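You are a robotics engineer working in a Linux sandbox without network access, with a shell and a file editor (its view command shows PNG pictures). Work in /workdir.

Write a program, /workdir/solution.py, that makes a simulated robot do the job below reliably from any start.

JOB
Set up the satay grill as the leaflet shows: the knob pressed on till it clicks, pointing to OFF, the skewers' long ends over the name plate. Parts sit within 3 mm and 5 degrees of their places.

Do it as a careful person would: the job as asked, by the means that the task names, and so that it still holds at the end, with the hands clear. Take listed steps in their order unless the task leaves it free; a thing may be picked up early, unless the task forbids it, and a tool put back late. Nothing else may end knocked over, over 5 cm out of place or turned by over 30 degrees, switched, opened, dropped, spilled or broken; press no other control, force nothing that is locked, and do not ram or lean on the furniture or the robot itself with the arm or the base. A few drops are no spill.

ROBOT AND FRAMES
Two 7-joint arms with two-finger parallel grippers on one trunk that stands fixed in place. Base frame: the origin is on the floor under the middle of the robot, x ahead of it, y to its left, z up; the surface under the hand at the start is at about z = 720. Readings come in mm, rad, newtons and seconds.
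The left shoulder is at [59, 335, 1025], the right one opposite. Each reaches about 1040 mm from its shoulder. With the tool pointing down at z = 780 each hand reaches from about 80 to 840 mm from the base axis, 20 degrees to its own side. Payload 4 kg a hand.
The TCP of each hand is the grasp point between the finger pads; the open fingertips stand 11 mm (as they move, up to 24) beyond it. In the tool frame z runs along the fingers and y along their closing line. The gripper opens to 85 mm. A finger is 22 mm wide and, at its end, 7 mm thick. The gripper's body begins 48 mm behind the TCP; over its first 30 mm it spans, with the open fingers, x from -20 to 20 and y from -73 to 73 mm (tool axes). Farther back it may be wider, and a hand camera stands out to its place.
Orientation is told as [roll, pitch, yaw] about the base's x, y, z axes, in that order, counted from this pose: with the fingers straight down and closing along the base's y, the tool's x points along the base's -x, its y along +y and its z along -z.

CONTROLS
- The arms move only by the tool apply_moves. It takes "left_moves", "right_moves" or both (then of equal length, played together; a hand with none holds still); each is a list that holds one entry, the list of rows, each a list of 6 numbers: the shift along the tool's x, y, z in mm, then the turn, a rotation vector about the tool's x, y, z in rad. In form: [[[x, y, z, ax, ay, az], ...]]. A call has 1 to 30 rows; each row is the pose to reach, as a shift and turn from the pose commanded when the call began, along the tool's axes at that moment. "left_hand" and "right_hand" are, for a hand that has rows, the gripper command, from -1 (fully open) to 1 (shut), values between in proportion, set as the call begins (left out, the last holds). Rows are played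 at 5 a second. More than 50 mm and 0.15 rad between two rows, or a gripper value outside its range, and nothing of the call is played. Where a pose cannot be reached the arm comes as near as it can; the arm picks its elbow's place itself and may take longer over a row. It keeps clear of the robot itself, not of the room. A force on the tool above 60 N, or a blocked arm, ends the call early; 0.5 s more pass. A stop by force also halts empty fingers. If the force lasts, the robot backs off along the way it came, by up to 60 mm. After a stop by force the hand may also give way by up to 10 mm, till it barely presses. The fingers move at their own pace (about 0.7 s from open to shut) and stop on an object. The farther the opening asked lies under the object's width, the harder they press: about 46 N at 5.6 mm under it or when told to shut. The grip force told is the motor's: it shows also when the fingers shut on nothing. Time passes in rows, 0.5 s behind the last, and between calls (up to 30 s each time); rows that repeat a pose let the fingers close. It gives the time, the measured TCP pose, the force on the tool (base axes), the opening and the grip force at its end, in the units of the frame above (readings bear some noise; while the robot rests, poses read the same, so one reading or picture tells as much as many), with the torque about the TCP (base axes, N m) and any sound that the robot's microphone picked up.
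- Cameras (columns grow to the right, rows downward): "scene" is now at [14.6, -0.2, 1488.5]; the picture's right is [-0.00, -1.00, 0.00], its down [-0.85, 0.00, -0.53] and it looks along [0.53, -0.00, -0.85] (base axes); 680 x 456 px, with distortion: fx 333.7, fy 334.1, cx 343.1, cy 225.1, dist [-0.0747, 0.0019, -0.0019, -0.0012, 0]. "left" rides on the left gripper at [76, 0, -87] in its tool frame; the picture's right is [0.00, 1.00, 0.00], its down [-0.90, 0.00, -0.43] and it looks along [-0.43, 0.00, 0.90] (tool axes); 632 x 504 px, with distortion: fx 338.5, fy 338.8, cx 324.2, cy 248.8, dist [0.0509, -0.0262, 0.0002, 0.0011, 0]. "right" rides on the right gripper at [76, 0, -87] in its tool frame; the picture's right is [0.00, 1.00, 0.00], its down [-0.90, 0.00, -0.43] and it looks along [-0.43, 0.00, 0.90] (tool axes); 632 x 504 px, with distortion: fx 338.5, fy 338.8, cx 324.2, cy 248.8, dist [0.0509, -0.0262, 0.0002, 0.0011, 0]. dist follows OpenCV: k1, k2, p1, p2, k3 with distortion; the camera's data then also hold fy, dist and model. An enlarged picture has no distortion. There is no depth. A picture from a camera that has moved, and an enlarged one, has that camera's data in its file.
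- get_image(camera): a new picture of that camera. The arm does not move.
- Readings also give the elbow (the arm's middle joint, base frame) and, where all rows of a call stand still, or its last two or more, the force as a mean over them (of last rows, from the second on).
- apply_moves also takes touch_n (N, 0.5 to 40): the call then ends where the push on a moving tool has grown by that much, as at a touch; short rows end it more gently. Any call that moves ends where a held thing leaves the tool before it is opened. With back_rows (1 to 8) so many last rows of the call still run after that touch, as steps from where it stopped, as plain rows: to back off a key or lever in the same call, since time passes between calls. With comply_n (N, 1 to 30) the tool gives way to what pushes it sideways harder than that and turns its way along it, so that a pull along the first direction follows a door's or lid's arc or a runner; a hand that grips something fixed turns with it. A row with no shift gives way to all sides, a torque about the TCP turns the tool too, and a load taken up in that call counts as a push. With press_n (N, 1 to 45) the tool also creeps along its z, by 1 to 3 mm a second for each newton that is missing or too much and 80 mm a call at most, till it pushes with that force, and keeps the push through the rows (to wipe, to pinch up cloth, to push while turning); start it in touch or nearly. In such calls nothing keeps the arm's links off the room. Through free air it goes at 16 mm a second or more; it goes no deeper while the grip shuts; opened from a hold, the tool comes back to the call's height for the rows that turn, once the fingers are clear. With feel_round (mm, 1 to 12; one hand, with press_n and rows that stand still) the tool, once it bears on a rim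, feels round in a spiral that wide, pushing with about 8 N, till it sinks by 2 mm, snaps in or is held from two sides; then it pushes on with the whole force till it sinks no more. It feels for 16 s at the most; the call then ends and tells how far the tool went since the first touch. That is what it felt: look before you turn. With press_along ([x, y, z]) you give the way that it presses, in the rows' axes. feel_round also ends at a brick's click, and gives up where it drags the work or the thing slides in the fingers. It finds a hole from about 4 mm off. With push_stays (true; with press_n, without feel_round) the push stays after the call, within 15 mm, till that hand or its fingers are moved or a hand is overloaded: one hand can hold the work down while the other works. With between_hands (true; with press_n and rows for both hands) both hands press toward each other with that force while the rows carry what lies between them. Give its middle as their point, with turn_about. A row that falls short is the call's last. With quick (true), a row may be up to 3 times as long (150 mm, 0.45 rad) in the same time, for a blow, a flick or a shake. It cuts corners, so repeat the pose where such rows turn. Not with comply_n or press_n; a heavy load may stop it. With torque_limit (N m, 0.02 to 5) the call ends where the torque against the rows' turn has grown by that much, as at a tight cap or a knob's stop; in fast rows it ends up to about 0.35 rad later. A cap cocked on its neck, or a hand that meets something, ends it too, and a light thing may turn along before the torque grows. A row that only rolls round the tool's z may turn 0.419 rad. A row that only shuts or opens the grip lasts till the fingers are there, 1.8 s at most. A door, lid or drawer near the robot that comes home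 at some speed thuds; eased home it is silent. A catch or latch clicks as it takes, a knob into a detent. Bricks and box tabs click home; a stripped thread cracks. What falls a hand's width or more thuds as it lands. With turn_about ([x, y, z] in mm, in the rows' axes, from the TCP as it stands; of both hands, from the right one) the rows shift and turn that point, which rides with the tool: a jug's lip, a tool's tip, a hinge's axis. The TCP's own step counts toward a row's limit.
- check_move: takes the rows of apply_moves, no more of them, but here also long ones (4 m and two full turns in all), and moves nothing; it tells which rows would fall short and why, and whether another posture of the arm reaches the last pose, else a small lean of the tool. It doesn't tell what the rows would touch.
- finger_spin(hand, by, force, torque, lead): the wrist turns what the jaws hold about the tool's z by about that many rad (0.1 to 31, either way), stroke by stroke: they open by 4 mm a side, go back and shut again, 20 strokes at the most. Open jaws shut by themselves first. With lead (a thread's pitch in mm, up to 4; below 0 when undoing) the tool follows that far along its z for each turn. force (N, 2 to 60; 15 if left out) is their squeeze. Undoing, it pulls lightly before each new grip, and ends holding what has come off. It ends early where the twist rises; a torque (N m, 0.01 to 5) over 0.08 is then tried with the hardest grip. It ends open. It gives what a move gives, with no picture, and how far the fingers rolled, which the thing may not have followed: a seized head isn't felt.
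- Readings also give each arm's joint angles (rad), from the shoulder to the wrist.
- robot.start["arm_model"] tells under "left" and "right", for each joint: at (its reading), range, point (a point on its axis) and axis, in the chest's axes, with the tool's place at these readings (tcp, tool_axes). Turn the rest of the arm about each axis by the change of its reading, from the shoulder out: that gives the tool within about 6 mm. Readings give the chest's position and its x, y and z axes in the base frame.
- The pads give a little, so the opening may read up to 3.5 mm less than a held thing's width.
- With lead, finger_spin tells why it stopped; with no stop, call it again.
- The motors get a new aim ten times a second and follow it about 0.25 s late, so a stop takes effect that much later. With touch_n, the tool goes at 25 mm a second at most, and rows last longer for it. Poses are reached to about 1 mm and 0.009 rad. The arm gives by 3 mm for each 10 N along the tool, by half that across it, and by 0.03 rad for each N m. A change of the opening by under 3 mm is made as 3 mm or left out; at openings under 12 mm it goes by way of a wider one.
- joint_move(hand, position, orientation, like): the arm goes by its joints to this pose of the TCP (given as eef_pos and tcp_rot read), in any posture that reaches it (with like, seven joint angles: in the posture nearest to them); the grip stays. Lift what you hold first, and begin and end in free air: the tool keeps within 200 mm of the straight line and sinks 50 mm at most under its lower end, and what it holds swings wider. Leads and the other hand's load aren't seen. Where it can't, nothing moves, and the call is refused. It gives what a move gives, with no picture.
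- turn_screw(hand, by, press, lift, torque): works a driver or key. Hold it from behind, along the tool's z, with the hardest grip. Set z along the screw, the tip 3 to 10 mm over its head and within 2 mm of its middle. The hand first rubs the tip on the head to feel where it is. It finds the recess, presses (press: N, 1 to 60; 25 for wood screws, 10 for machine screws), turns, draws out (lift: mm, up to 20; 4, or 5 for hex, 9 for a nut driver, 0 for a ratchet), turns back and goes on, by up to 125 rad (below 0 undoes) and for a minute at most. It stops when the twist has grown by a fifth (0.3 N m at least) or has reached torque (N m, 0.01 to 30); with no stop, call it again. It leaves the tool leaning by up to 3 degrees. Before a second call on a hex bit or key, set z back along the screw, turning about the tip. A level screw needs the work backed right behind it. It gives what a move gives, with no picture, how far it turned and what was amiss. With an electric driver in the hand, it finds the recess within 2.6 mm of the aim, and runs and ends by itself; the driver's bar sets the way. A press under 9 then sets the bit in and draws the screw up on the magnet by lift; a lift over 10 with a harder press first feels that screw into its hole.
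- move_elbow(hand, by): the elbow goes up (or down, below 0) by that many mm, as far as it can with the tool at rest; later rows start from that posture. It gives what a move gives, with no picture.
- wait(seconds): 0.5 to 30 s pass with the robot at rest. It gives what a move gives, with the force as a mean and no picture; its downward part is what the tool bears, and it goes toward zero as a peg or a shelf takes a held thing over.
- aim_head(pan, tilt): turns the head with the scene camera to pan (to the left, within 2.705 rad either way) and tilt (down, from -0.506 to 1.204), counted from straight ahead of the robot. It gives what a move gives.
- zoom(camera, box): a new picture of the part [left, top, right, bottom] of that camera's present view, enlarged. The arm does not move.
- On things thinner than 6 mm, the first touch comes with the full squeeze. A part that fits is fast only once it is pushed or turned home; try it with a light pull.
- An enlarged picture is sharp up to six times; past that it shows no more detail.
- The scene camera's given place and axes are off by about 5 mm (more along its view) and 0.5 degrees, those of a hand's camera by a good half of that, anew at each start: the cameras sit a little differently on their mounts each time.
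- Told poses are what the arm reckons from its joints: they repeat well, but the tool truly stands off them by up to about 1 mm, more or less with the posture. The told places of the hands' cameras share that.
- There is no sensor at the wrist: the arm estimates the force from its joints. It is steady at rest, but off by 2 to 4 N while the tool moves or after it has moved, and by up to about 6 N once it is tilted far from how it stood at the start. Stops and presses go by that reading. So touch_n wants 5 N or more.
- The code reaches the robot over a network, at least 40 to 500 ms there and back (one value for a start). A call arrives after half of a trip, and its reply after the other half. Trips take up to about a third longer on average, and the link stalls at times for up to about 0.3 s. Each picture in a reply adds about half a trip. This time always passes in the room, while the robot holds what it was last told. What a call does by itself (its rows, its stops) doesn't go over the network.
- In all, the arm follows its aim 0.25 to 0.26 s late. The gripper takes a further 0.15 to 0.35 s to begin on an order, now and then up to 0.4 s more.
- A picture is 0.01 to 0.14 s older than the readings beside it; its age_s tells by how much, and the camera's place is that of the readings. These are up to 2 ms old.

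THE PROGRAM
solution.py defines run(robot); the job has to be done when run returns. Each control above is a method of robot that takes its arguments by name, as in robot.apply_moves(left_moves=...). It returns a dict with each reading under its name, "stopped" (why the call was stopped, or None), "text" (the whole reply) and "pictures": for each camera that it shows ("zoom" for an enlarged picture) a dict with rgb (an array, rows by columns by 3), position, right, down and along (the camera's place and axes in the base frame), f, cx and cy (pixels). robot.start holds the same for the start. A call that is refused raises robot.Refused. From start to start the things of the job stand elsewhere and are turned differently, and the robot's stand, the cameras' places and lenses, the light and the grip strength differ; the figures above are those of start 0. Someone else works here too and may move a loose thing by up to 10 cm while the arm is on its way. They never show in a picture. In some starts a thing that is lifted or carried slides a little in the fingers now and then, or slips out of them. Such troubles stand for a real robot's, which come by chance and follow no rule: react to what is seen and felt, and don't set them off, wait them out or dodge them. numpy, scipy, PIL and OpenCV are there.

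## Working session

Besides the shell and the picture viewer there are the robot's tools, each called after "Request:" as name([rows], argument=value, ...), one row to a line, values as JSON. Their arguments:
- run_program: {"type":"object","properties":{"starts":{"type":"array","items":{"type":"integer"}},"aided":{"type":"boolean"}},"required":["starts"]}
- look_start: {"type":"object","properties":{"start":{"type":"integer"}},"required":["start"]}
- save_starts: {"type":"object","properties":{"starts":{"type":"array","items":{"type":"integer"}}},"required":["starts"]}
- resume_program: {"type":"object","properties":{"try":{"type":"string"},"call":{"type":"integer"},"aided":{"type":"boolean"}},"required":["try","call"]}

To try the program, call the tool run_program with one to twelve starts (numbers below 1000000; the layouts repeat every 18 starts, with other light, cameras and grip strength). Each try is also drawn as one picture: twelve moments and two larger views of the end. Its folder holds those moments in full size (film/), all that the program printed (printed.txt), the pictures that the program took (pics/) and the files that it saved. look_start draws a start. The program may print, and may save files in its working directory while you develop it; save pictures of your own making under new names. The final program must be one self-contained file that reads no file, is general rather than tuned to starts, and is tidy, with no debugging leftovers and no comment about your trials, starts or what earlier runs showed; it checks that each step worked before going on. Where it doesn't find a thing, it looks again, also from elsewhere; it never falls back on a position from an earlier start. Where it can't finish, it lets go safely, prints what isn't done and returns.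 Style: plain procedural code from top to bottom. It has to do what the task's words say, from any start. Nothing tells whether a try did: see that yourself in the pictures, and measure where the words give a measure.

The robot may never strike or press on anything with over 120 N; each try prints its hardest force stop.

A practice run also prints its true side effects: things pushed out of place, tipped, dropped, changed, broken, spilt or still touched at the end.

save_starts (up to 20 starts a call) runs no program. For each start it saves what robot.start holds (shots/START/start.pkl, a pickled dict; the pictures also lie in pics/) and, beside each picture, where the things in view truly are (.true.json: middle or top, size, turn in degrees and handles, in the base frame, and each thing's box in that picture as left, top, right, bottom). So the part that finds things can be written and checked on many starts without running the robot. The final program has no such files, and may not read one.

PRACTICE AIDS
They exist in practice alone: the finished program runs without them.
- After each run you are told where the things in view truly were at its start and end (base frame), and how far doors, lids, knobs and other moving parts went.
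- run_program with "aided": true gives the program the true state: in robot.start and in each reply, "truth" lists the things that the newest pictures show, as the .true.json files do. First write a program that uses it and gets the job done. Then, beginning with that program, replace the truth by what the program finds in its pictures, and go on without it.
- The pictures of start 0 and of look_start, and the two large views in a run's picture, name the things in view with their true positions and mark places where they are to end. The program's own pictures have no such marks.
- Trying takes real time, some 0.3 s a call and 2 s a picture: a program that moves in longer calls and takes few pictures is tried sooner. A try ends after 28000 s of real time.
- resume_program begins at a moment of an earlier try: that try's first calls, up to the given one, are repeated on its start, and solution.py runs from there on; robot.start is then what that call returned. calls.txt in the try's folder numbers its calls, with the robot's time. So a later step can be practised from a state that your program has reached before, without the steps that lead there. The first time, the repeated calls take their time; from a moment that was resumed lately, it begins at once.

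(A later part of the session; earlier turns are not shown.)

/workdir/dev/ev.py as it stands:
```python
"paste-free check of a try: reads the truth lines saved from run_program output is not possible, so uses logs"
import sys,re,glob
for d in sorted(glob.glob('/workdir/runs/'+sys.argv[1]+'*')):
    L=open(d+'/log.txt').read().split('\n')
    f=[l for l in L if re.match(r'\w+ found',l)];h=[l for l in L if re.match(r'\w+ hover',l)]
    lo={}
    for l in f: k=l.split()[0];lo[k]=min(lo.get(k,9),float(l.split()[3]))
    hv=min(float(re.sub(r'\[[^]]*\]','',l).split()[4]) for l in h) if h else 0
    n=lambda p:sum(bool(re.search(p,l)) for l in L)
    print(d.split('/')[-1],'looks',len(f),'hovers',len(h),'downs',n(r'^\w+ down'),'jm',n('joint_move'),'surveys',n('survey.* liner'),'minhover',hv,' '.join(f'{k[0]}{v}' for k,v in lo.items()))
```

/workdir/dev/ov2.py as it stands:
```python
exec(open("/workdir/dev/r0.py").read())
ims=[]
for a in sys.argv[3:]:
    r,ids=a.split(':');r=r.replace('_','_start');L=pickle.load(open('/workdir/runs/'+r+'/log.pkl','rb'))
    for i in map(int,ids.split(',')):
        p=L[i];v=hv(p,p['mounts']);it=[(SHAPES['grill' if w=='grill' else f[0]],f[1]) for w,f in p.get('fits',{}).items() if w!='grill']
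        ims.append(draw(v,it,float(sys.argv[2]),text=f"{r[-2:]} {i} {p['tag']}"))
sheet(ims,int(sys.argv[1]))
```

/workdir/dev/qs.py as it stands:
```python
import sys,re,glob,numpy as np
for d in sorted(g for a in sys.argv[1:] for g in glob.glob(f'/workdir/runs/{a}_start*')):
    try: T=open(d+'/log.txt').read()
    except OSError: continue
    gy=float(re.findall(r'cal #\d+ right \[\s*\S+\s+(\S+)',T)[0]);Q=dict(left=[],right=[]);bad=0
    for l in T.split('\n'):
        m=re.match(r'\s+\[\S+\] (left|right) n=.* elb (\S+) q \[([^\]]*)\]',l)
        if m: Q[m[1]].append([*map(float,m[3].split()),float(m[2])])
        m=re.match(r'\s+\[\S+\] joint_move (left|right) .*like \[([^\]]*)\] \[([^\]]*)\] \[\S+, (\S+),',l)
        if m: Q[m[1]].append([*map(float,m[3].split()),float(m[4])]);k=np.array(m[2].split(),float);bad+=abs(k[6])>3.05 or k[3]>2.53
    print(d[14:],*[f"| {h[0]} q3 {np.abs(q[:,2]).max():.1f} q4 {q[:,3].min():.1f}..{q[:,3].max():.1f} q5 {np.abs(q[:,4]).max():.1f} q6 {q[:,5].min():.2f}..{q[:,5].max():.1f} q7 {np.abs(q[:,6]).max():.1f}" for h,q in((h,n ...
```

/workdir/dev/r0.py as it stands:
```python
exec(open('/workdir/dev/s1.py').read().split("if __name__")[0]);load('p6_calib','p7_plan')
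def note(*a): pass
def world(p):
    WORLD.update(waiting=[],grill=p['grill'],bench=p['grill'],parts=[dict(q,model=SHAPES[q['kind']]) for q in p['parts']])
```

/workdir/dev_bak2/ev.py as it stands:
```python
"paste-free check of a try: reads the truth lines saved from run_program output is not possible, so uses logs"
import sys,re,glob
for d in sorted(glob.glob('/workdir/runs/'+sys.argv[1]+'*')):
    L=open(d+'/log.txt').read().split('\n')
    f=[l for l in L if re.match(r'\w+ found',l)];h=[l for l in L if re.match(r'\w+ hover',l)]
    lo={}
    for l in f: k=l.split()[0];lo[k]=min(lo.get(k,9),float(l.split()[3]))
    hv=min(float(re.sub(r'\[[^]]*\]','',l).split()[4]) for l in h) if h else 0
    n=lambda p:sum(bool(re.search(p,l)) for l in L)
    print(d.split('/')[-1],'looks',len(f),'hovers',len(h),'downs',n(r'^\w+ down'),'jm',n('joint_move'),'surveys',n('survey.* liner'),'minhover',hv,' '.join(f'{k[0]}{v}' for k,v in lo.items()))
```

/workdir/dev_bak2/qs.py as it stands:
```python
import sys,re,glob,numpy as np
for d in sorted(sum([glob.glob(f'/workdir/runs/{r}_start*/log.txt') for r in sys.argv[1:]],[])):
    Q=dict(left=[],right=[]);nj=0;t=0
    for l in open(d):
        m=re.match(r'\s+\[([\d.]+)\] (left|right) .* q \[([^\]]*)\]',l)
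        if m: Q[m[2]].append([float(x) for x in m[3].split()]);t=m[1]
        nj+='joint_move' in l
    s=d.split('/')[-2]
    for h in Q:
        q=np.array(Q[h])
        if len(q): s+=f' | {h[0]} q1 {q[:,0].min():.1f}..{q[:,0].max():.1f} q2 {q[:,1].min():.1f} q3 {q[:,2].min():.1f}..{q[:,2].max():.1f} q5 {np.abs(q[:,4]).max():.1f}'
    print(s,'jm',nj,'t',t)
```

```bash
cd /workdir; export OMP_NUM_THREADS=1 OPENBLAS_NUM_THREADS=1; python3 dev/ev.py 020; python3 dev/qs.py 020 | cut -c1-190; grep -B9 -m1 'knob NOT gripped' runs/020_start66/log.txt | sed -e 's/right_hand/R/;s/, / /g;s/  */ /g' | cut -c1-230; python3 dev/ov2.py 3 0.62 020_66:52,53 020_70:61,62,63 020_67:27
```

```text
020_start63 looks 30 hovers 15 downs 14 jm 16 surveys 1 minhover 0.06 l0.77 b0.61 t0.5 r0.42 k0.48 s0.47
020_start64 looks 30 hovers 15 downs 14 jm 7 surveys 1 minhover 0.05 l0.69 b0.51 t0.53 r0.44 k0.45 s0.58
020_start65 looks 29 hovers 15 downs 15 jm 0 surveys 1 minhover 0.83 l0.75 b0.47 t0.5 r0.43 k0.46 s0.47
020_start66 looks 21 hovers 13 downs 7 jm 3 surveys 1 minhover 0.93 l0.8 b0.54 t0.54 r0.46 k0.64
020_start67 looks 38 hovers 14 downs 15 jm 3 surveys 1 minhover 0.94 l0.7 b0.41 t0.42 r0.33 k0.39 s0.41
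020_start69 looks 29 hovers 15 downs 14 jm 9 surveys 1 minhover 0.93 l0.76 b0.55 t0.49 r0.47 k0.5 s0.51
020_start70 looks 23 hovers 9 downs 9 jm 2 surveys 1 minhover 0.93 l0.8 b0.52 t0.52 r0.43 k0.44 s0.23
020_start71 looks 28 hovers 14 downs 15 jm 6 surveys 1 minhover 0.95 l0.77 b0.58 t0.54 r0.49 k0.5 s0.48
020_start63 | l q3 1.0 q4 0.6..2.3 q5 1.0 q6 0.44..1.6 q7 2.0 | r q3 1.0 q4 0.9..2.4 q5 0.9 q6 0.27..1.4 q7 2.2 room 136 jm 16 bad 0
020_start64 | l q3 0.3 q4 0.4..2.0 q5 0.3 q6 0.67..1.7 q7 2.1 | r q3 1.0 q4 0.6..2.0 q5 0.7 q6 0.35..1.6 q7 2.0 room 182 jm 7 bad 0
020_start65 | l q3 0.6 q4 0.5..2.1 q5 0.6 q6 0.46..1.6 q7 2.0 | r q3 0.8 q4 0.7..2.2 q5 1.1 q6 0.43..1.5 q7 2.2 room 103 jm 0 bad 0
020_start66 | l q3 0.3 q4 0.4..2.0 q5 0.3 q6 0.77..1.7 q7 2.0 | r q3 0.9 q4 0.6..2.0 q5 0.8 q6 0.45..1.6 q7 2.2 room 104 jm 3 bad 0
020_start67 | l q3 0.4 q4 0.5..2.0 q5 0.3 q6 0.62..1.6 q7 1.9 | r q3 0.7 q4 0.4..2.1 q5 0.5 q6 0.24..1.6 q7 2.0 room 119 jm 3 bad 0
020_start69 | l q3 1.1 q4 0.8..2.3 q5 1.0 q6 0.42..1.4 q7 2.0 | r q3 1.0 q4 0.8..2.3 q5 0.8 q6 0.22..1.5 q7 2.3 room 108 jm 9 bad 0
020_start70 | l q3 0.5 q4 0.5..2.1 q5 0.5 q6 0.43..1.6 q7 2.1 | r q3 1.0 q4 0.7..2.1 q5 0.6 q6 0.44..1.5 q7 2.1 room 105 jm 2 bad 0
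020_start71 | l q3 0.3 q4 0.4..2.0 q5 0.3 q6 0.62..1.7 q7 1.9 | r q3 1.0 q4 0.5..2.0 q5 0.6 q6 0.43..1.6 q7 2.0 room 132 jm 6 bad 0
knob found #52 0.66 [-0.14 0.06 -0.33] [ 0.22 -0.13 0.88] 
== knob located #52 [-81.69 11.09 -81.03] [ 0.26 -0.11 -165.38] cpu 113.3
knob plan #52 (np.float64(35.5) '[ 491.14 -159.12 772.1 ] [-23.94 -3.23 14.34]' 23)
 [501.2] right n=5 {'R': 0.46} pos [488.9 -139.9 810.5] rot [-0.423 -0.007 0.241] F [-1.4 -1.0 -0.9] w 23.2 0.1 elb -206.0 q [ 0.44 0.82 -0.38 1.62 0.74 1.1 2.18] 
 [503.0] right n=5 {'R': 0.46} pos [487.0 -142.7 811.7] rot [-0.422 -0.007 0.249] F [-0.8 -0.2 -1.6] w 23.2 0.0 elb -209.0 q [ 0.43 0.81 -0.38 1.64 0.75 1.09 2.18] 
knob hover #53 [-0.01 0. -0.17] [0.01 0.03 0.03] 0.67 1.02 
 [505.7] right n=6 {'touch_n': 12} pos [488.2 -150.1 794.9] rot [-0.422 -0.005 0.258] F [-1.1 0.2 -0.7] w 23.2 0.1 elb -208.0 q [ 0.42 0.83 -0.37 1.66 0.77 1.05 2.17] 
 [507.1] right n=3 {'touch_n': 12} pos [488.6 -149.9 793.8] rot [-0.422 -0.005 0.258] F [-0.9 0.3 -0.5] w 23.2 0.1 elb -206.9 q [ 0.43 0.83 -0.37 1.66 0.78 1.04 2.17] 
 [509.8] right n=9 {'touch_n': 9} pos [491.3 -156.9 775.4] rot [-0.419 -0.007 0.26] F [-2.0 2.7 5.7] w 23.6 0.4 elb -206.9 q [ 0.42 0.86 -0.35 1.68 0.8 1. 2.15] 
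knob NOT gripped #53 [-0.73776741 0.49962431 -4.02818926]
```

View /workdir/pics/m.png

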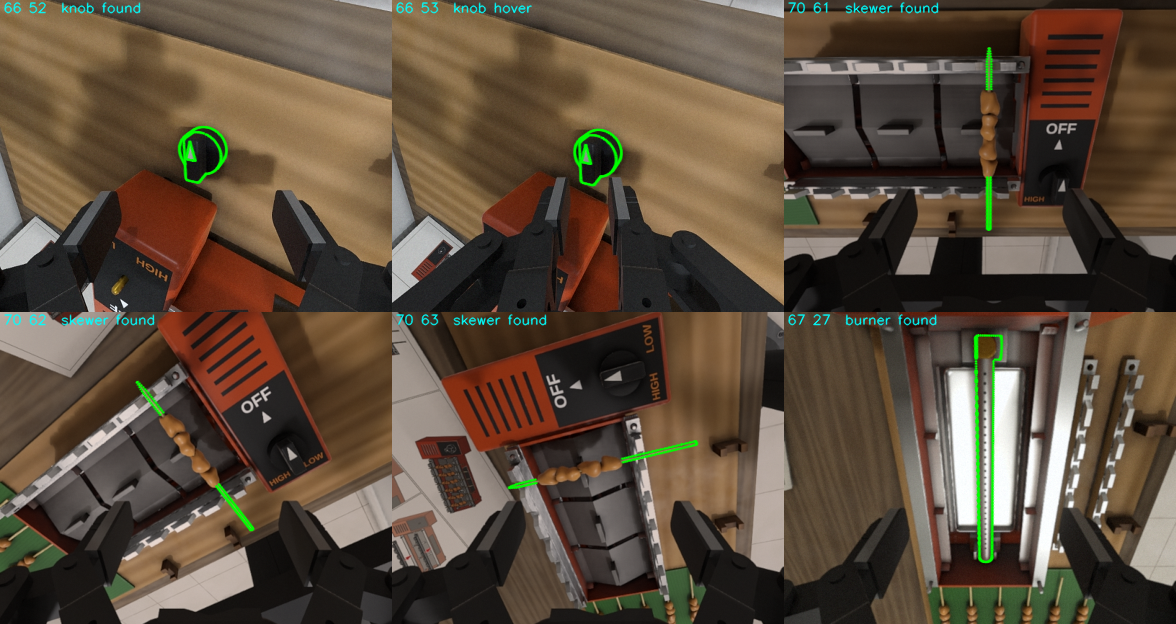

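```bash
cd /workdir; wc -l dev/p*.py; cat dev/p7_plan.py
```

```text
   64 dev/p0_head.py
  126 dev/p1_solid.py
  124 dev/p2_shapes.py
  195 dev/p3_edge.py
  251 dev/p4_search.py
  331 dev/p5_motion.py
   81 dev/p6_calib.py
  232 dev/p7_plan.py
  263 dev/p8_flow.py
 1667 total


# ---------------------------------------------------------------- planning grasps

# width: between the pads; floor: the fingertips' lowest level; spots: places along x, with their costs;
# round: any roll about x holds; distance: from which the part is looked at; sure: the likeness that a sighting needs;
# stations: heights over its seat to check at; entry: the way down from the last station, as (shift along the grill's x,
# height, degrees of roll about the grill's y).
KINDS = dict(
    liner=dict(hand='right', width=12, floor=6, spots={0: 0, 20: 6, -20: 6}, round=False, distance=220, sure=0.5,
               stations=(78,), entry=[(0, 20, 0)]),
    burner=dict(hand='right', width=16, floor=-7, spots={20: 0, 0: 4, 40: 5, -20: 12}, round=True, distance=230, sure=0.38,
                stations=(60, 20), entry=[(0, 15, 0)]),
    tent=dict(hand='right', width=6, floor=18.5, spots={0: 0}, round=False, distance=190, sure=0.38,
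              stations=(42,), entry=[(2, 40, -10), (2, 32, -10), (-0.6, 21, -10), (-0.4, 12, -10), (0, 4, 0)]),
    rail=dict(hand='right', width=10, floor=4, spots={0: 0, 25: 8, -25: 8, 70: 30, -70: 30}, round=False, distance=230, sure=0.33,
              stations=(22,), entry=[(0, 16, 0)]),
    knob=dict(hand='right', width=12, floor=14.5, spots={0: 0}, round=False, distance=170, sure=0.33,
              stations=(20,), entry=[(0, 15, 0)]),
    skewer=dict(hand='left', width=3.5, floor=-6, spots={83: 0, 95: 6}, round=True, distance=210, sure=0.45,
                stations=(24,), entry=[(0, 14, 0)]))

# How a long part that has fallen over is taken by an end: the places along x, the height of the grip's middle,
# how far the fingertips go past that, and the width between the pads.
ENDS = dict(rail=dict(spots=(-129.5, 129.5), middle=3.85, depth=2.5, width=7.7),
            burner=dict(spots=(-110, 90), middle=0, depth=5, width=16))


def parts_list():
    """The parts in the leaflet's order, each with its seat in the grill's frame."""
    across, back = turn('z', -90), turn('z', 180)
    seats = ([('liner', frame((0, 0, 20), across)), ('burner', frame((0, 0, 50), across))]
             + [('tent', frame((0, y, 58), across)) for y in (84, 0, -84)]
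             + [('rail', frame((x, 0, 85), across)) for x in (62, -62)]
             + [('knob', frame((-60, -172.2, 80.5)))]
             + [('skewer', frame((0, y, 102), back)) for y in (-95, -57, -19, 19, 57, 95)])
    return [dict(KINDS[kind], kind=kind, model=SHAPES[kind], seat=seat, pose=None, held=None, fast=False, fitted=False) for kind, seat in seats]


def twins(kind, pose):
    """The poses in which the part looks and fits the same."""
    return [pose, pose @ frame(axes=turn('z', 180))] if kind in SYMMETRIC else [pose]


def grip_pose(kind, spot, side, lean, roll):
    """The tool's pose in the part's frame: its camera towards side * x, leaning about the closing line, rolled about x."""
    about = KINDS[kind]
    axes = turn('y', lean) @ turn('z', 90 + 90 * side) @ DOWN
    centre = 0 if about['round'] else about['floor'] + 6
    tips = (spot, 0, about['floor'] - centre + 7 * abs(np.sin(np.radians(lean))))
    return frame((0, 0, centre), turn('x', roll)) @ frame(tips, axes) @ frame((0, 0, -fingertip(about['width'])))


def strain(hand, pose, rise):
    """A cost for tool poses near the end of the arm's reach or the wrist's range."""
    spare = min(spare_reach(hand, near) for near in (pose, shifted(pose, (0, 0, rise)), pose @ frame((0, 0, -rise))))
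    twist = abs(coordinates(hand, pose)[1])
    reaching = 0.5 * max(0, 30 - spare) + 20 * max(0, 10 - spare)
    return reaching + 0.04 * twist + 0.4 * max(0, twist - 135) + 3 * max(0, twist - 160) + wrist_strain(hand, pose)


def crowding(gap):
    return 1.5 * max(0, 5 - gap) + 30 * max(0, 1.5 - gap)


def clearest(options, width, around):
    """Of the options (cost, tool's pose to take, grip, part's pose at the end) the cheapest that leaves the hand room, or None."""
    best, best_cost = None, 150
    for cost, take, grip, end in sorted(options, key=lambda option: option[0]):
        if cost >= best_cost:
            break
        for margin in (11, 7):
            opening = width + margin
            total = cost + (11 - margin) + crowding(min(clearance(gripper(opening), take @ frame((0, 0, -back)), around) for back in (0, 12)))
            if total < best_cost:
                total += crowding(clearance(gripper(width + 8), end @ grip, around))
            if total < best_cost:
                best, best_cost = dict(take=take, grip=grip, end=end, width=width, opening=opening, cost=total), total
    return best


def plan_grasp(part):
    """The best way to take the part so that it can be set into its seat, or None."""
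    kind, hand = part['kind'], part['hand']
    if kind in ENDS and abs(roll_of(part['pose'])) > 56 and not WORLD['waiting']:
        return None
    options = []
    for spot, side, lean, roll in itertools.product(part['spots'], (1, -1), (0, 10, -10, 20, -20, 30, -30), (0, 8, -8, 16, -16, 24, -24)):
        take = part['pose'] @ grip_pose(kind, spot, side, lean, roll)
        grip = grip_pose(kind, spot, side, lean, roll if part['round'] else 0)
        cost = part['spots'][spot] + 0.5 * abs(lean) + (0.3 if part['round'] else 0.8) * abs(roll) + strain(hand, take, 40)
        cost += {'burner': 10, 'knob': 15, 'skewer': 60}.get(kind, 0) * (side != (-1 if kind == 'skewer' else 1))
        for end in twins(kind, WORLD['grill'] @ part['seat']):
            options.append((cost + strain(hand, end @ grip, part['stations'][0]), take, grip, end))
    plan = clearest(options, part['width'], obstacles(part))
    return plan and dict(plan, seat=inverse(WORLD['grill']) @ plan['end'])


def plan_raising(part):
    """The best way for the left hand to take a fallen part by its nearer end, or None. Its 'way' lists the part's poses
    as it is drawn clear of its neighbours, raised about its far end and partly righted."""
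    kind, about, pose, around = part['kind'], ENDS[part['kind']], part['pose'], obstacles(part)
    end = np.sign(pose[1, 0])
    spot, foot = [np.array([about['spots'][int(sign > 0)], 0, about['middle']]) for sign in (end, -end)]
    roll = roll_of(pose) if part['round'] else np.copysign(90, roll_of(pose))

    def raised(aside, share, righting=0.5):
        place = carry(pose, foot) + aside * WORLD['grill'][:3, 0] + (0, 0, 10 - 6 * share)
        axes = turn('z', heading(pose)) @ turn('y', -40 * end * share) @ turn('x', roll * (1 - righting * share ** 2))
        return frame(place, axes) @ frame(-foot)

    def room(aside):
        return min(9, *[clearance(part['model'], shifted(raised(aside, share), (0, 0, 8)), around) for share in (0, 0.5, 1)]) - 0.1 * abs(aside)

    aside, plans = max(range(0 if part['round'] else -30, 31, 5), key=room), []
    for righting in (0.2, 0.35, 0.5, 0.65, 0.8):
        way, options = [raised(0, 0)] + [raised(aside, share, righting) for share in np.linspace(0, 1, 9)], []
        taking = min(strain('right', way[-1] @ grip_pose(kind, 0, side, lean, 0), 40) for side in (1, -1) for lean in (0, 30, -30))
        for (lean, inset), slant in itertools.product(((15, 0), (30, 3), (40, 6)), (0, 11, -11, 22, -22)):
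            tips = frame((-end * inset, 0, 7 * np.sin(np.radians(lean)) - about['depth']), turn('y', end * lean) @ turn('z', 90 - 90 * end) @ DOWN)
            take, grip = [frame(spot, turn('x', by - roll)) @ tips @ frame((0, 0, -fingertip(about['width']))) for by in (slant, slant * part['round'])]
            cost = 0.3 * abs(lean - 30) + 0.5 * abs(slant) + 40 * abs(righting - 0.5) + taking
            options.append((cost + strain('left', pose @ take, 40) + strain('left', way[-1] @ grip, 0), pose @ take, grip, way[-1]))
        plan = clearest(options, about['width'], around)
        plans += [dict(plan, way=way)] if plan else []
    return min(plans, key=lambda plan: plan['cost'], default=None)


def sits(part, grill, slack):
    """Whether the part is in its seat, within the slack in mm and 1.6 times as many degrees."""
    misses = np.array([difference(inverse(end) @ part['pose'], np.eye(4)) for end in twins(part['kind'], grill @ part['seat'])])
    misses *= (1, 1, 0.5, 0, 1, 1) if part['kind'] == 'skewer' else 1
    return any(np.linalg.norm(miss[:3]) < slack and np.linalg.norm(miss[3:]) < np.radians(1.6 * slack) for miss in misses)


# ---------------------------------------------------------------- finding the parts

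# Where each hand looks to see its share of the bench: the tool's yaw, and the place in the bench's frame.
SURVEY = dict(left=[(180, -170, 300), (135, -120, 200)], right=[(180, -190, 0), (180, -190, -320), (110, -120, -320)])


def table_area(view):
    """1 for the pixels that look at the table rather than past its front edge."""
    height, width = view['rgb'].shape[:2]
    camera = inverse(WORLD['bench']) @ view['pose']
    rays = np.dstack([*np.meshgrid(range(width), range(height)), np.ones((height, width))]) @ np.linalg.inv(view['lens']).T @ camera[:3, :3].T
    x = camera[0, 3] + rays[..., 0] * camera[2, 3] / np.maximum(-rays[..., 2], 1e-6)
    return np.float32(x > TABLE[0][0] - 5)


def plausible(kind, pose):
    """Whether the part can lie so: not sunk into the bench, and on the board if it has rolled over."""
    middle = carry(inverse(WORLD['bench']) @ pose, SHAPES[kind]['box'].mean(0))
    on_board = all(low < at < high for at, (low, high) in zip(middle[:2], BOARD))
    return (on_board or abs(roll_of(pose)) < 25) and distances(SHAPES['bench'], WORLD['bench'], carry(pose, SHAPES[kind]['hull'])).min() > -7


def on_bench(views, kind, others, middle, within, count=1):
    """The best fits of parts that stand about a place on the bench, beside the other things, or else lie there fallen."""
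    masks, fits = [open_area(view, others) * table_area(view) for view in views], []
    for guise in (kind, 'fallen_' + kind, 'leaning_' + kind):
        if guise in SHAPES and sum(likely > KINDS[kind]['sure'] for likely, _ in fits) < count:
            level, leaning = [painted(views, masks, guise, WORLD['bench'] @ poses(guise, middle, within)) for poses in (lying, tipped)]
            poses = spread_over(level[:, :3, 3], turned(guise))
            poses = np.r_[poses, leaning] if guise == kind else poses[poses[:, 2, 3] > WORLD['bench'][2, 3]]
            fits += [(likely, pose) for likely, pose in search(views, masks, guise, poses, others, count)
                     if plausible(kind, pose) and (abs(roll_of(pose)) < 25 or likely > 0.85 * KINDS[kind]['sure'])]
    return apart(kind, fits, others, count)


def survey(hand):
    """Look over the bench for this hand's parts whose place is unknown; tells whether all were found."""
    for swing in (0, 25, -25):
        views = [look_at(hand, carry(WORLD['bench'], (x, y, 10)), 390, WORLD['bench'][:3, :3] @ turn('z', yaw + swing) @ turn('y', 20) @ DOWN)
                 for yaw, x, y in SURVEY[hand]]
        for kind, about in KINDS.items():
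            missing = [part for part in WORLD['parts'] if part['kind'] == kind and part['hand'] == hand and part['pose'] is None]
            fits = on_bench(views, kind, things(), (0, 0, 0), 520, len(missing)) if missing else []
            note('survey', None, kind, fits)
            poses = [pose for likely, pose in fits if likely > 0.6 * about['sure']]
            for part, pose in zip(missing, sorted(poses, key=lambda pose: pose[0, 3])):
                part['pose'] = pose
        if all(part['pose'] is not None for part in WORLD['parts'] if part['hand'] == hand):
            return True
    return False


def in_grill(pose):
    x, y = carry(inverse(WORLD['grill']), pose[:3, 3])[:2]
    return abs(x) < 75 and -210 < y < 140


def find(views, part):
    """The part's best fit, as (likeness, pose): where it was, on the bench round about, or askew in the grill."""
    kind, pose, others = part['kind'], part['pose'], things(part)
    masks = [open_area(view, [(model, where) for model, where in others if model is part['model']]) for view in views]
    fits = best_fits(views, kind, [pose] if in_grill(pose) else [], [pose], others)
    if in_grill(pose):
        fits += search(views, masks, kind, spread_over(grid(pose[:3, 3], 24, 4), turned(kind, heading(pose), 12)), others)
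    if not in_grill(pose) or not any(likely > part['sure'] for likely, _ in fits):
        fits += on_bench(views, kind, others, carry(inverse(WORLD['bench']), pose[:3, 3]), 130)
    if not any(likely > part['sure'] for likely, _ in fits):
        places = np.concatenate([grid([*pose[:2, 3], WORLD['grill'][2, 3] + z], 72, 6) for z in part['seat'][2, 3] + np.array([0, 10, 25])])
        fits += search(views, masks, kind, painted(views, masks, kind, spread_over(places, turned(kind))), others)
    return max(fits, key=lambda fit: fit[0], default=(0, pose))


def close_look(part, swing):
    """A picture of the part with the hand turned as for taking it, or swung from there toward the wrist's middle."""
    hand, plan = part['hand'], None if sits(part, WORLD['grill'], 6) else plan_grasp(part)
    pose = plan['take'] if plan else pose_at(present_coordinates(hand) * (1, 1, 1, 1, 0, 0))
    axes = turn('z', -np.copysign(swing, coordinates(hand, pose)[1])) @ pose[:3, :3]
    return look_at(hand, carry(part['pose'], part['model']['box'].mean(0)), part['distance'], axes)


def locate(part):
    """Look at the part, also from elsewhere, till its pose is sure; gives the last view, or None."""
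    for need in (1, 0.8):
        views = []
        for swing in (0, 35, 70) if part['pose'] is not None else ():
            views = views[-1:] + [close_look(part, swing)]
            likely, pose = find(views, part)
            note('found', part, views[-1], pose, likely)
            if likely > 0.6 * part['sure']:
                as_expected = np.linalg.norm(pose[:3, 3] - part['pose'][:3, 3]) < 25 and angle_between(pose[:3, 2], (0, 0, 1)) < 4
                part.update(pose=pose, likeness=likely)
                if likely > need * part['sure'] and (as_expected or len(views) > 1):
                    return views[-1]
        part['pose'] = None
        if need == 1:
            survey(part['hand'])
    return None
```

```bash
cd /workdir; cat dev/p8_flow.py
```

```text
# ---------------------------------------------------------------- picking up and setting down

HOVER = 42


def grips(hand):
    return reading(hand, 'grip_width') > 1.4


def release(hand, width):
    """Open the fingers a little and draw them out along their own line."""
    set_opening(hand, width + 9)
    creep(hand, [aim(hand) @ frame((0, 0, -HOVER))], 6, 15)


def let_go(part):
    part['held'] = None
    release(part['hand'], part['width'])


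def follow_hold(part, view):
    """Learn from the picture how the part lies in the fingers now, unmoved or slid down; tells whether it is seen there."""
    if not grips(part['hand']):
        note('LOST', part)
        return False
    model, others, last = part['model'], things(part), view['tool'] @ part['held']
    roll = 2 if part['kind'] == 'burner' else 0.1
    if part['kind'] == 'skewer':
        fits = [align([view], model, last, (0.3, 0.7, 0.3, roll, 0.2, 0.3), others)]
    else:
        fits = [refine([view], model, last, (0.6, 0.6, 0.8, roll, 0.6, 0.2), others),
                align([view], model, shifted(last, (0, 0, -5)), (0.6, 0.7, 4, roll, 0.6, 0.2), others),
                align([view], model, shifted(last, (0, 0, -3)), (1.5, 0.7, 4, roll, 3, 0.2), others)]
    scores = [agreement([view], model, pose, others)[0] - 0.04 * (k > 0) for k, pose in enumerate(fits)]
    note('held', part, view, fits[np.argmax(scores)], scores)
    if max(scores) > 0.2:
        part['held'] = inverse(view['tool']) @ fits[np.argmax(scores)]
    return max(scores) > 0.2


def pick(part, plan, need):
    """Close the fingers on the part, if a last look shows it with the needed share of its likeness; tells whether they hold it."""
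    hand, grip, others = part['hand'], inverse(part['pose']) @ plan['take'], things(part)
    set_opening(hand, plan['opening'])
    if not travel(hand, plan['take'] @ frame((0, 0, -HOVER)), plan['opening'], then=[plan['take']]):
        return False
    view = look(hand)
    pose = align([view], part['model'], part['pose'], (1, 1, 0.4, 0.2, 0.2, 0.3), others)
    note('hover', part, view, pose, likeness([view], part['kind'], pose, others))
    if likeness([view], part['kind'], pose, others) < need * part['likeness']:
        note('MOVED at hover', part)
        return False
    take = pose @ grip
    if settle(hand, take @ frame((0, 0, -24))):
        creep(hand, [take], 4)
    off = (inverse(take) @ tool_pose(hand))[:3, 3]
    if off[2] > -3:
        set_opening(hand, 0)
        if grips(hand) and abs(reading(hand, 'grip_width') - plan['width']) < 2.5:
            part.update(pose=pose, held=inverse(plan['grip'] @ frame(off * (1, 0, 1))), seat=plan.get('seat', part['seat']))
            return True
        set_opening(hand, plan['opening'])
    note('NOT gripped', part, off)
    creep(hand, [aim(hand) @ frame((0, 0, -HOVER))], 6, 15)
    return False


def over_seat(part, grill, shift, height, roll):
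    """The tool's pose for the held part over its seat."""
    seat = part['seat']
    return grill @ frame(seat[:3, 3] + (shift, 0, height), turn('y', roll) @ seat[:3, :3]) @ inverse(part['held'])


def hold_over(part, grill, height):
    """Bring the held part over its seat and look at both; gives the grill's pose, or None if something is amiss."""
    hand = part['hand']
    for _ in range(3):
        goal = over_seat(part, grill, 0, height, 0)
        if np.linalg.norm(difference(goal, aim(hand)) * np.repeat([1, 150], 3)) < 60:
            creep(hand, [goal], 5)
        elif not travel(hand, goal, load=part):
            return None
        view = look(hand)
        if not follow_hold(part, view):
            return None
        before, grill = grill, grill_in(view, part, view['tool'] @ part['held'])
        if np.linalg.norm(grill[:3, 3] - before[:3, 3]) < 5:
            return grill
    return None


def press_home(hand):
    """Push the knob down its shaft, ever harder, till it is heard to snap on."""
    for force in (20, 32, 45):
        if not WORLD['snapped']:
            play(hand, [aim(hand)] * 10, press_n=force, press_along=(-aim(hand)[2, :3]).tolist())
    if not WORLD['snapped']:
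        start = aim(hand)
        rows = straight(start, shifted(start, (0, 0, -16)), 2)
        play(hand, rows + rows[-1:] * 4 + rows[::-2] + [start])


def deliver(part):
    """Lift the held part, carry it over its seat and lower it in; tells whether it can be let go of where it is."""
    hand, grill = part['hand'], WORLD['grill']
    if not creep(hand, [shifted(aim(hand), (0, 0, HOVER))], 5, 12):
        part['fast'] = grips(hand) and sits(part, grill, 4)
        note('NOT lifted', part)
        return False
    if not follow_hold(part, look(hand)):
        return False
    for attempt in range(4):
        for height in part['stations'][-1 if attempt else 0:]:
            grill = hold_over(part, grill, height)
            if grill is None:
                return False
        way = [over_seat(part, grill, *point) for point in part['entry'] + [(0, -0.5, 0)]]
        WORLD['snapped'] = False
        if settle(hand, way[0]):
            creep(hand, way[1:])
        rest = tool_pose(hand)[2, 3] - way[-1][2, 3] - 0.5
        note('down', part, inverse(grill @ part['seat']) @ tool_pose(hand) @ part['held'])
        if not grips(hand):
            return False
        if rest < (4 if part['kind'] == 'knob' else 2.5):
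            if part['kind'] == 'knob':
                press_home(hand)
                part['fast'] = WORLD['snapped']
            part['pose'] = grill @ part['seat']
            return True
        creep(hand, [pose for pose in way[:0:-1] if pose[2, 3] > aim(hand)[2, 3]] + way[:1], 5, 15)
    return False


def set_down(part):
    """Lower the part till it touches, if possible where it was taken from; a lost part is reckoned to lie below the hand."""
    hand = part['hand']
    if grips(hand):
        above = shifted(part['pose'] @ inverse(part['held']), (0, 0, HOVER))
        if np.linalg.norm(above[:2, 3] - aim(hand)[:2, 3]) > 5:
            travel(hand, above, load=part)
    if grips(hand):
        creep(hand, [shifted(aim(hand), (0, 0, WORLD['bench'][2, 3] - 25 - (aim(hand) @ part['held'])[2, 3]))], 4)
    part['pose'] = tool_pose(hand) @ part['held']
    if not grips(hand):
        part['pose'][2, 3] = WORLD['grill'][2, 3] + (part['seat'][2, 3] if in_grill(part['pose']) else RESTING_HEIGHT.get(part['kind'], 0))


def take_over(part):
    """Look at the part that the left hand has raised and take it with the right; tells whether that holds it."""
    view = close_look(part, 0)
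    pose = align([view], part['model'], part['pose'], (2, 4, 2.5, 3, 2, 2), things(part))
    part['likeness'] = likeness([view], part['kind'], pose, things(part))
    note('offered', part, view, pose, part['likeness'], part['pose'])
    if part['likeness'] < 0.5 * part['sure']:
        return False
    part['pose'] = pose
    plan = plan_grasp(part)
    note('plan', part, plan)
    return plan is not None and pick(part, plan, 0.5)


def pick_fallen(part, need):
    """Take a part that lies on its side with the help of the left hand; tells whether the right hand holds it."""
    plan, taken = plan_raising(part), False
    note('plan', part, plan)
    if plan is None or not park('right'):
        return False
    part['hand'] = 'left'
    if pick(part, plan, need):
        way = [aim('left')] + [pose @ inverse(part['held']) for pose in plan['way']]
        lay, raised = part['pose'], creep('left', way[1:], 5, 15) and grips('left')
        part.update(hand='right', held=None, pose=plan['way'][-1])
        WORLD['waiting'] = ['left']
        taken = raised and take_over(part)
        if not taken:
            park('right')
            creep('left', [pose for pose in way[::-1] if pose[2, 3] < aim('left')[2, 3] + 1], 5, 15)
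            part['pose'] = lay
        release('left', plan['width'])
    part['hand'], WORLD['waiting'] = 'right', ['right']
    park('left')
    WORLD['waiting'] = []
    if taken:
        part['pose'] = shifted(plan['way'][1], (0, 0, -10)) @ frame(axes=turn('x', -roll_of(plan['way'][1])))
    return taken


def seated(part, view, slack):
    """Whether the view shows the part in its seat; a knob has to be fast on its shaft."""
    if part['kind'] == 'knob':
        return part['fast'] and sits(part, grill_in(view, part, part['pose']), 4)
    return in_grill(part['pose']) and sits(part, grill_in(view, part, part['pose']), slack)


def fit_part(part):
    """Bring one part to its seat, checking with the camera after each go; tells whether it sits."""
    for attempt in range(7):
        view = locate(part)
        if view is None:
            return False
        note('located', part, inverse(WORLD['grill'] @ part['seat']) @ part['pose'])
        if seated(part, view, min(3, 1.9 + 0.3 * attempt)):
            return True
        plan, need = plan_grasp(part), 0.65 - 0.1 * attempt
        note('plan', part, plan)
        if attempt == 6 or (plan is None and part['kind'] not in ENDS):
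            return False
        if pick(part, plan, need) if plan else pick_fallen(part, need):
            if not deliver(part):
                set_down(part)
            let_go(part)
    return False


# ---------------------------------------------------------------- the job

def set_up_grill():
    """Do the leaflet's steps in their order; gives what went wrong, or None."""
    if not (park('right') and park('left')):
        return 'an arm could not get out of the way'
    if not find_grill():
        return 'the grill was not found'
    for hand, other in (('left', 'right'), ('right', 'left')):
        if not (park(other) and calibrate(hand)):
            return f'the {hand} hand got no clear sight of the grill'
        survey(hand)
    busy = 'right'
    for part in WORLD['parts']:
        if part['hand'] != busy and not park(busy):
            return f'the {busy} arm could not get out of the way'
        busy, part['fitted'] = part['hand'], fit_part(part)
        if not part['fitted']:
            return f"a {part['kind']} could not be fitted"
    view = look_at(busy, carry(WORLD['grill'], (-20, 0, 100)), 260, WORLD['grill'][:3, :3] @ turn('z', 180) @ turn('y', 15) @ DOWN)
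    for part in WORLD['parts']:
        if part['kind'] == 'skewer':
            part['pose'] = find([view], part)[1]
            note('final', part, inverse(WORLD['grill'] @ part['seat']) @ part['pose'])
            part['fitted'] = seated(part, view, 3) or fit_part(part)
    return None if all(part['fitted'] for part in WORLD['parts']) else 'a skewer has left its place'


def run(robot):
    WORLD.update(robot=robot, readings=dict(robot.start), arms=measure_arms(robot.start), parts=parts_list(),
                 grill=None, bench=None, snapped=False, waiting=[], mounts=dict(left=np.eye(4), right=np.eye(4)))
    WORLD['aims'] = {hand: tool_pose(hand) for hand in ('left', 'right')}
    try:
        trouble = set_up_grill()
    except robot.Refused as refusal:
        trouble = f'the robot refused a move ({refusal})'
    for part in WORLD['parts']:
        if part['held'] is not None:
            set_down(part)
            let_go(part)
    for hand in ('left', 'right'):
        park(hand)
    if trouble:
        print(f'Not done: {trouble}. Still to fit:', ', '.join(part['kind'] for part in WORLD['parts'] if not part['fitted']))
    else:
        print('Done: the grill is set up as the leaflet shows.')
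```

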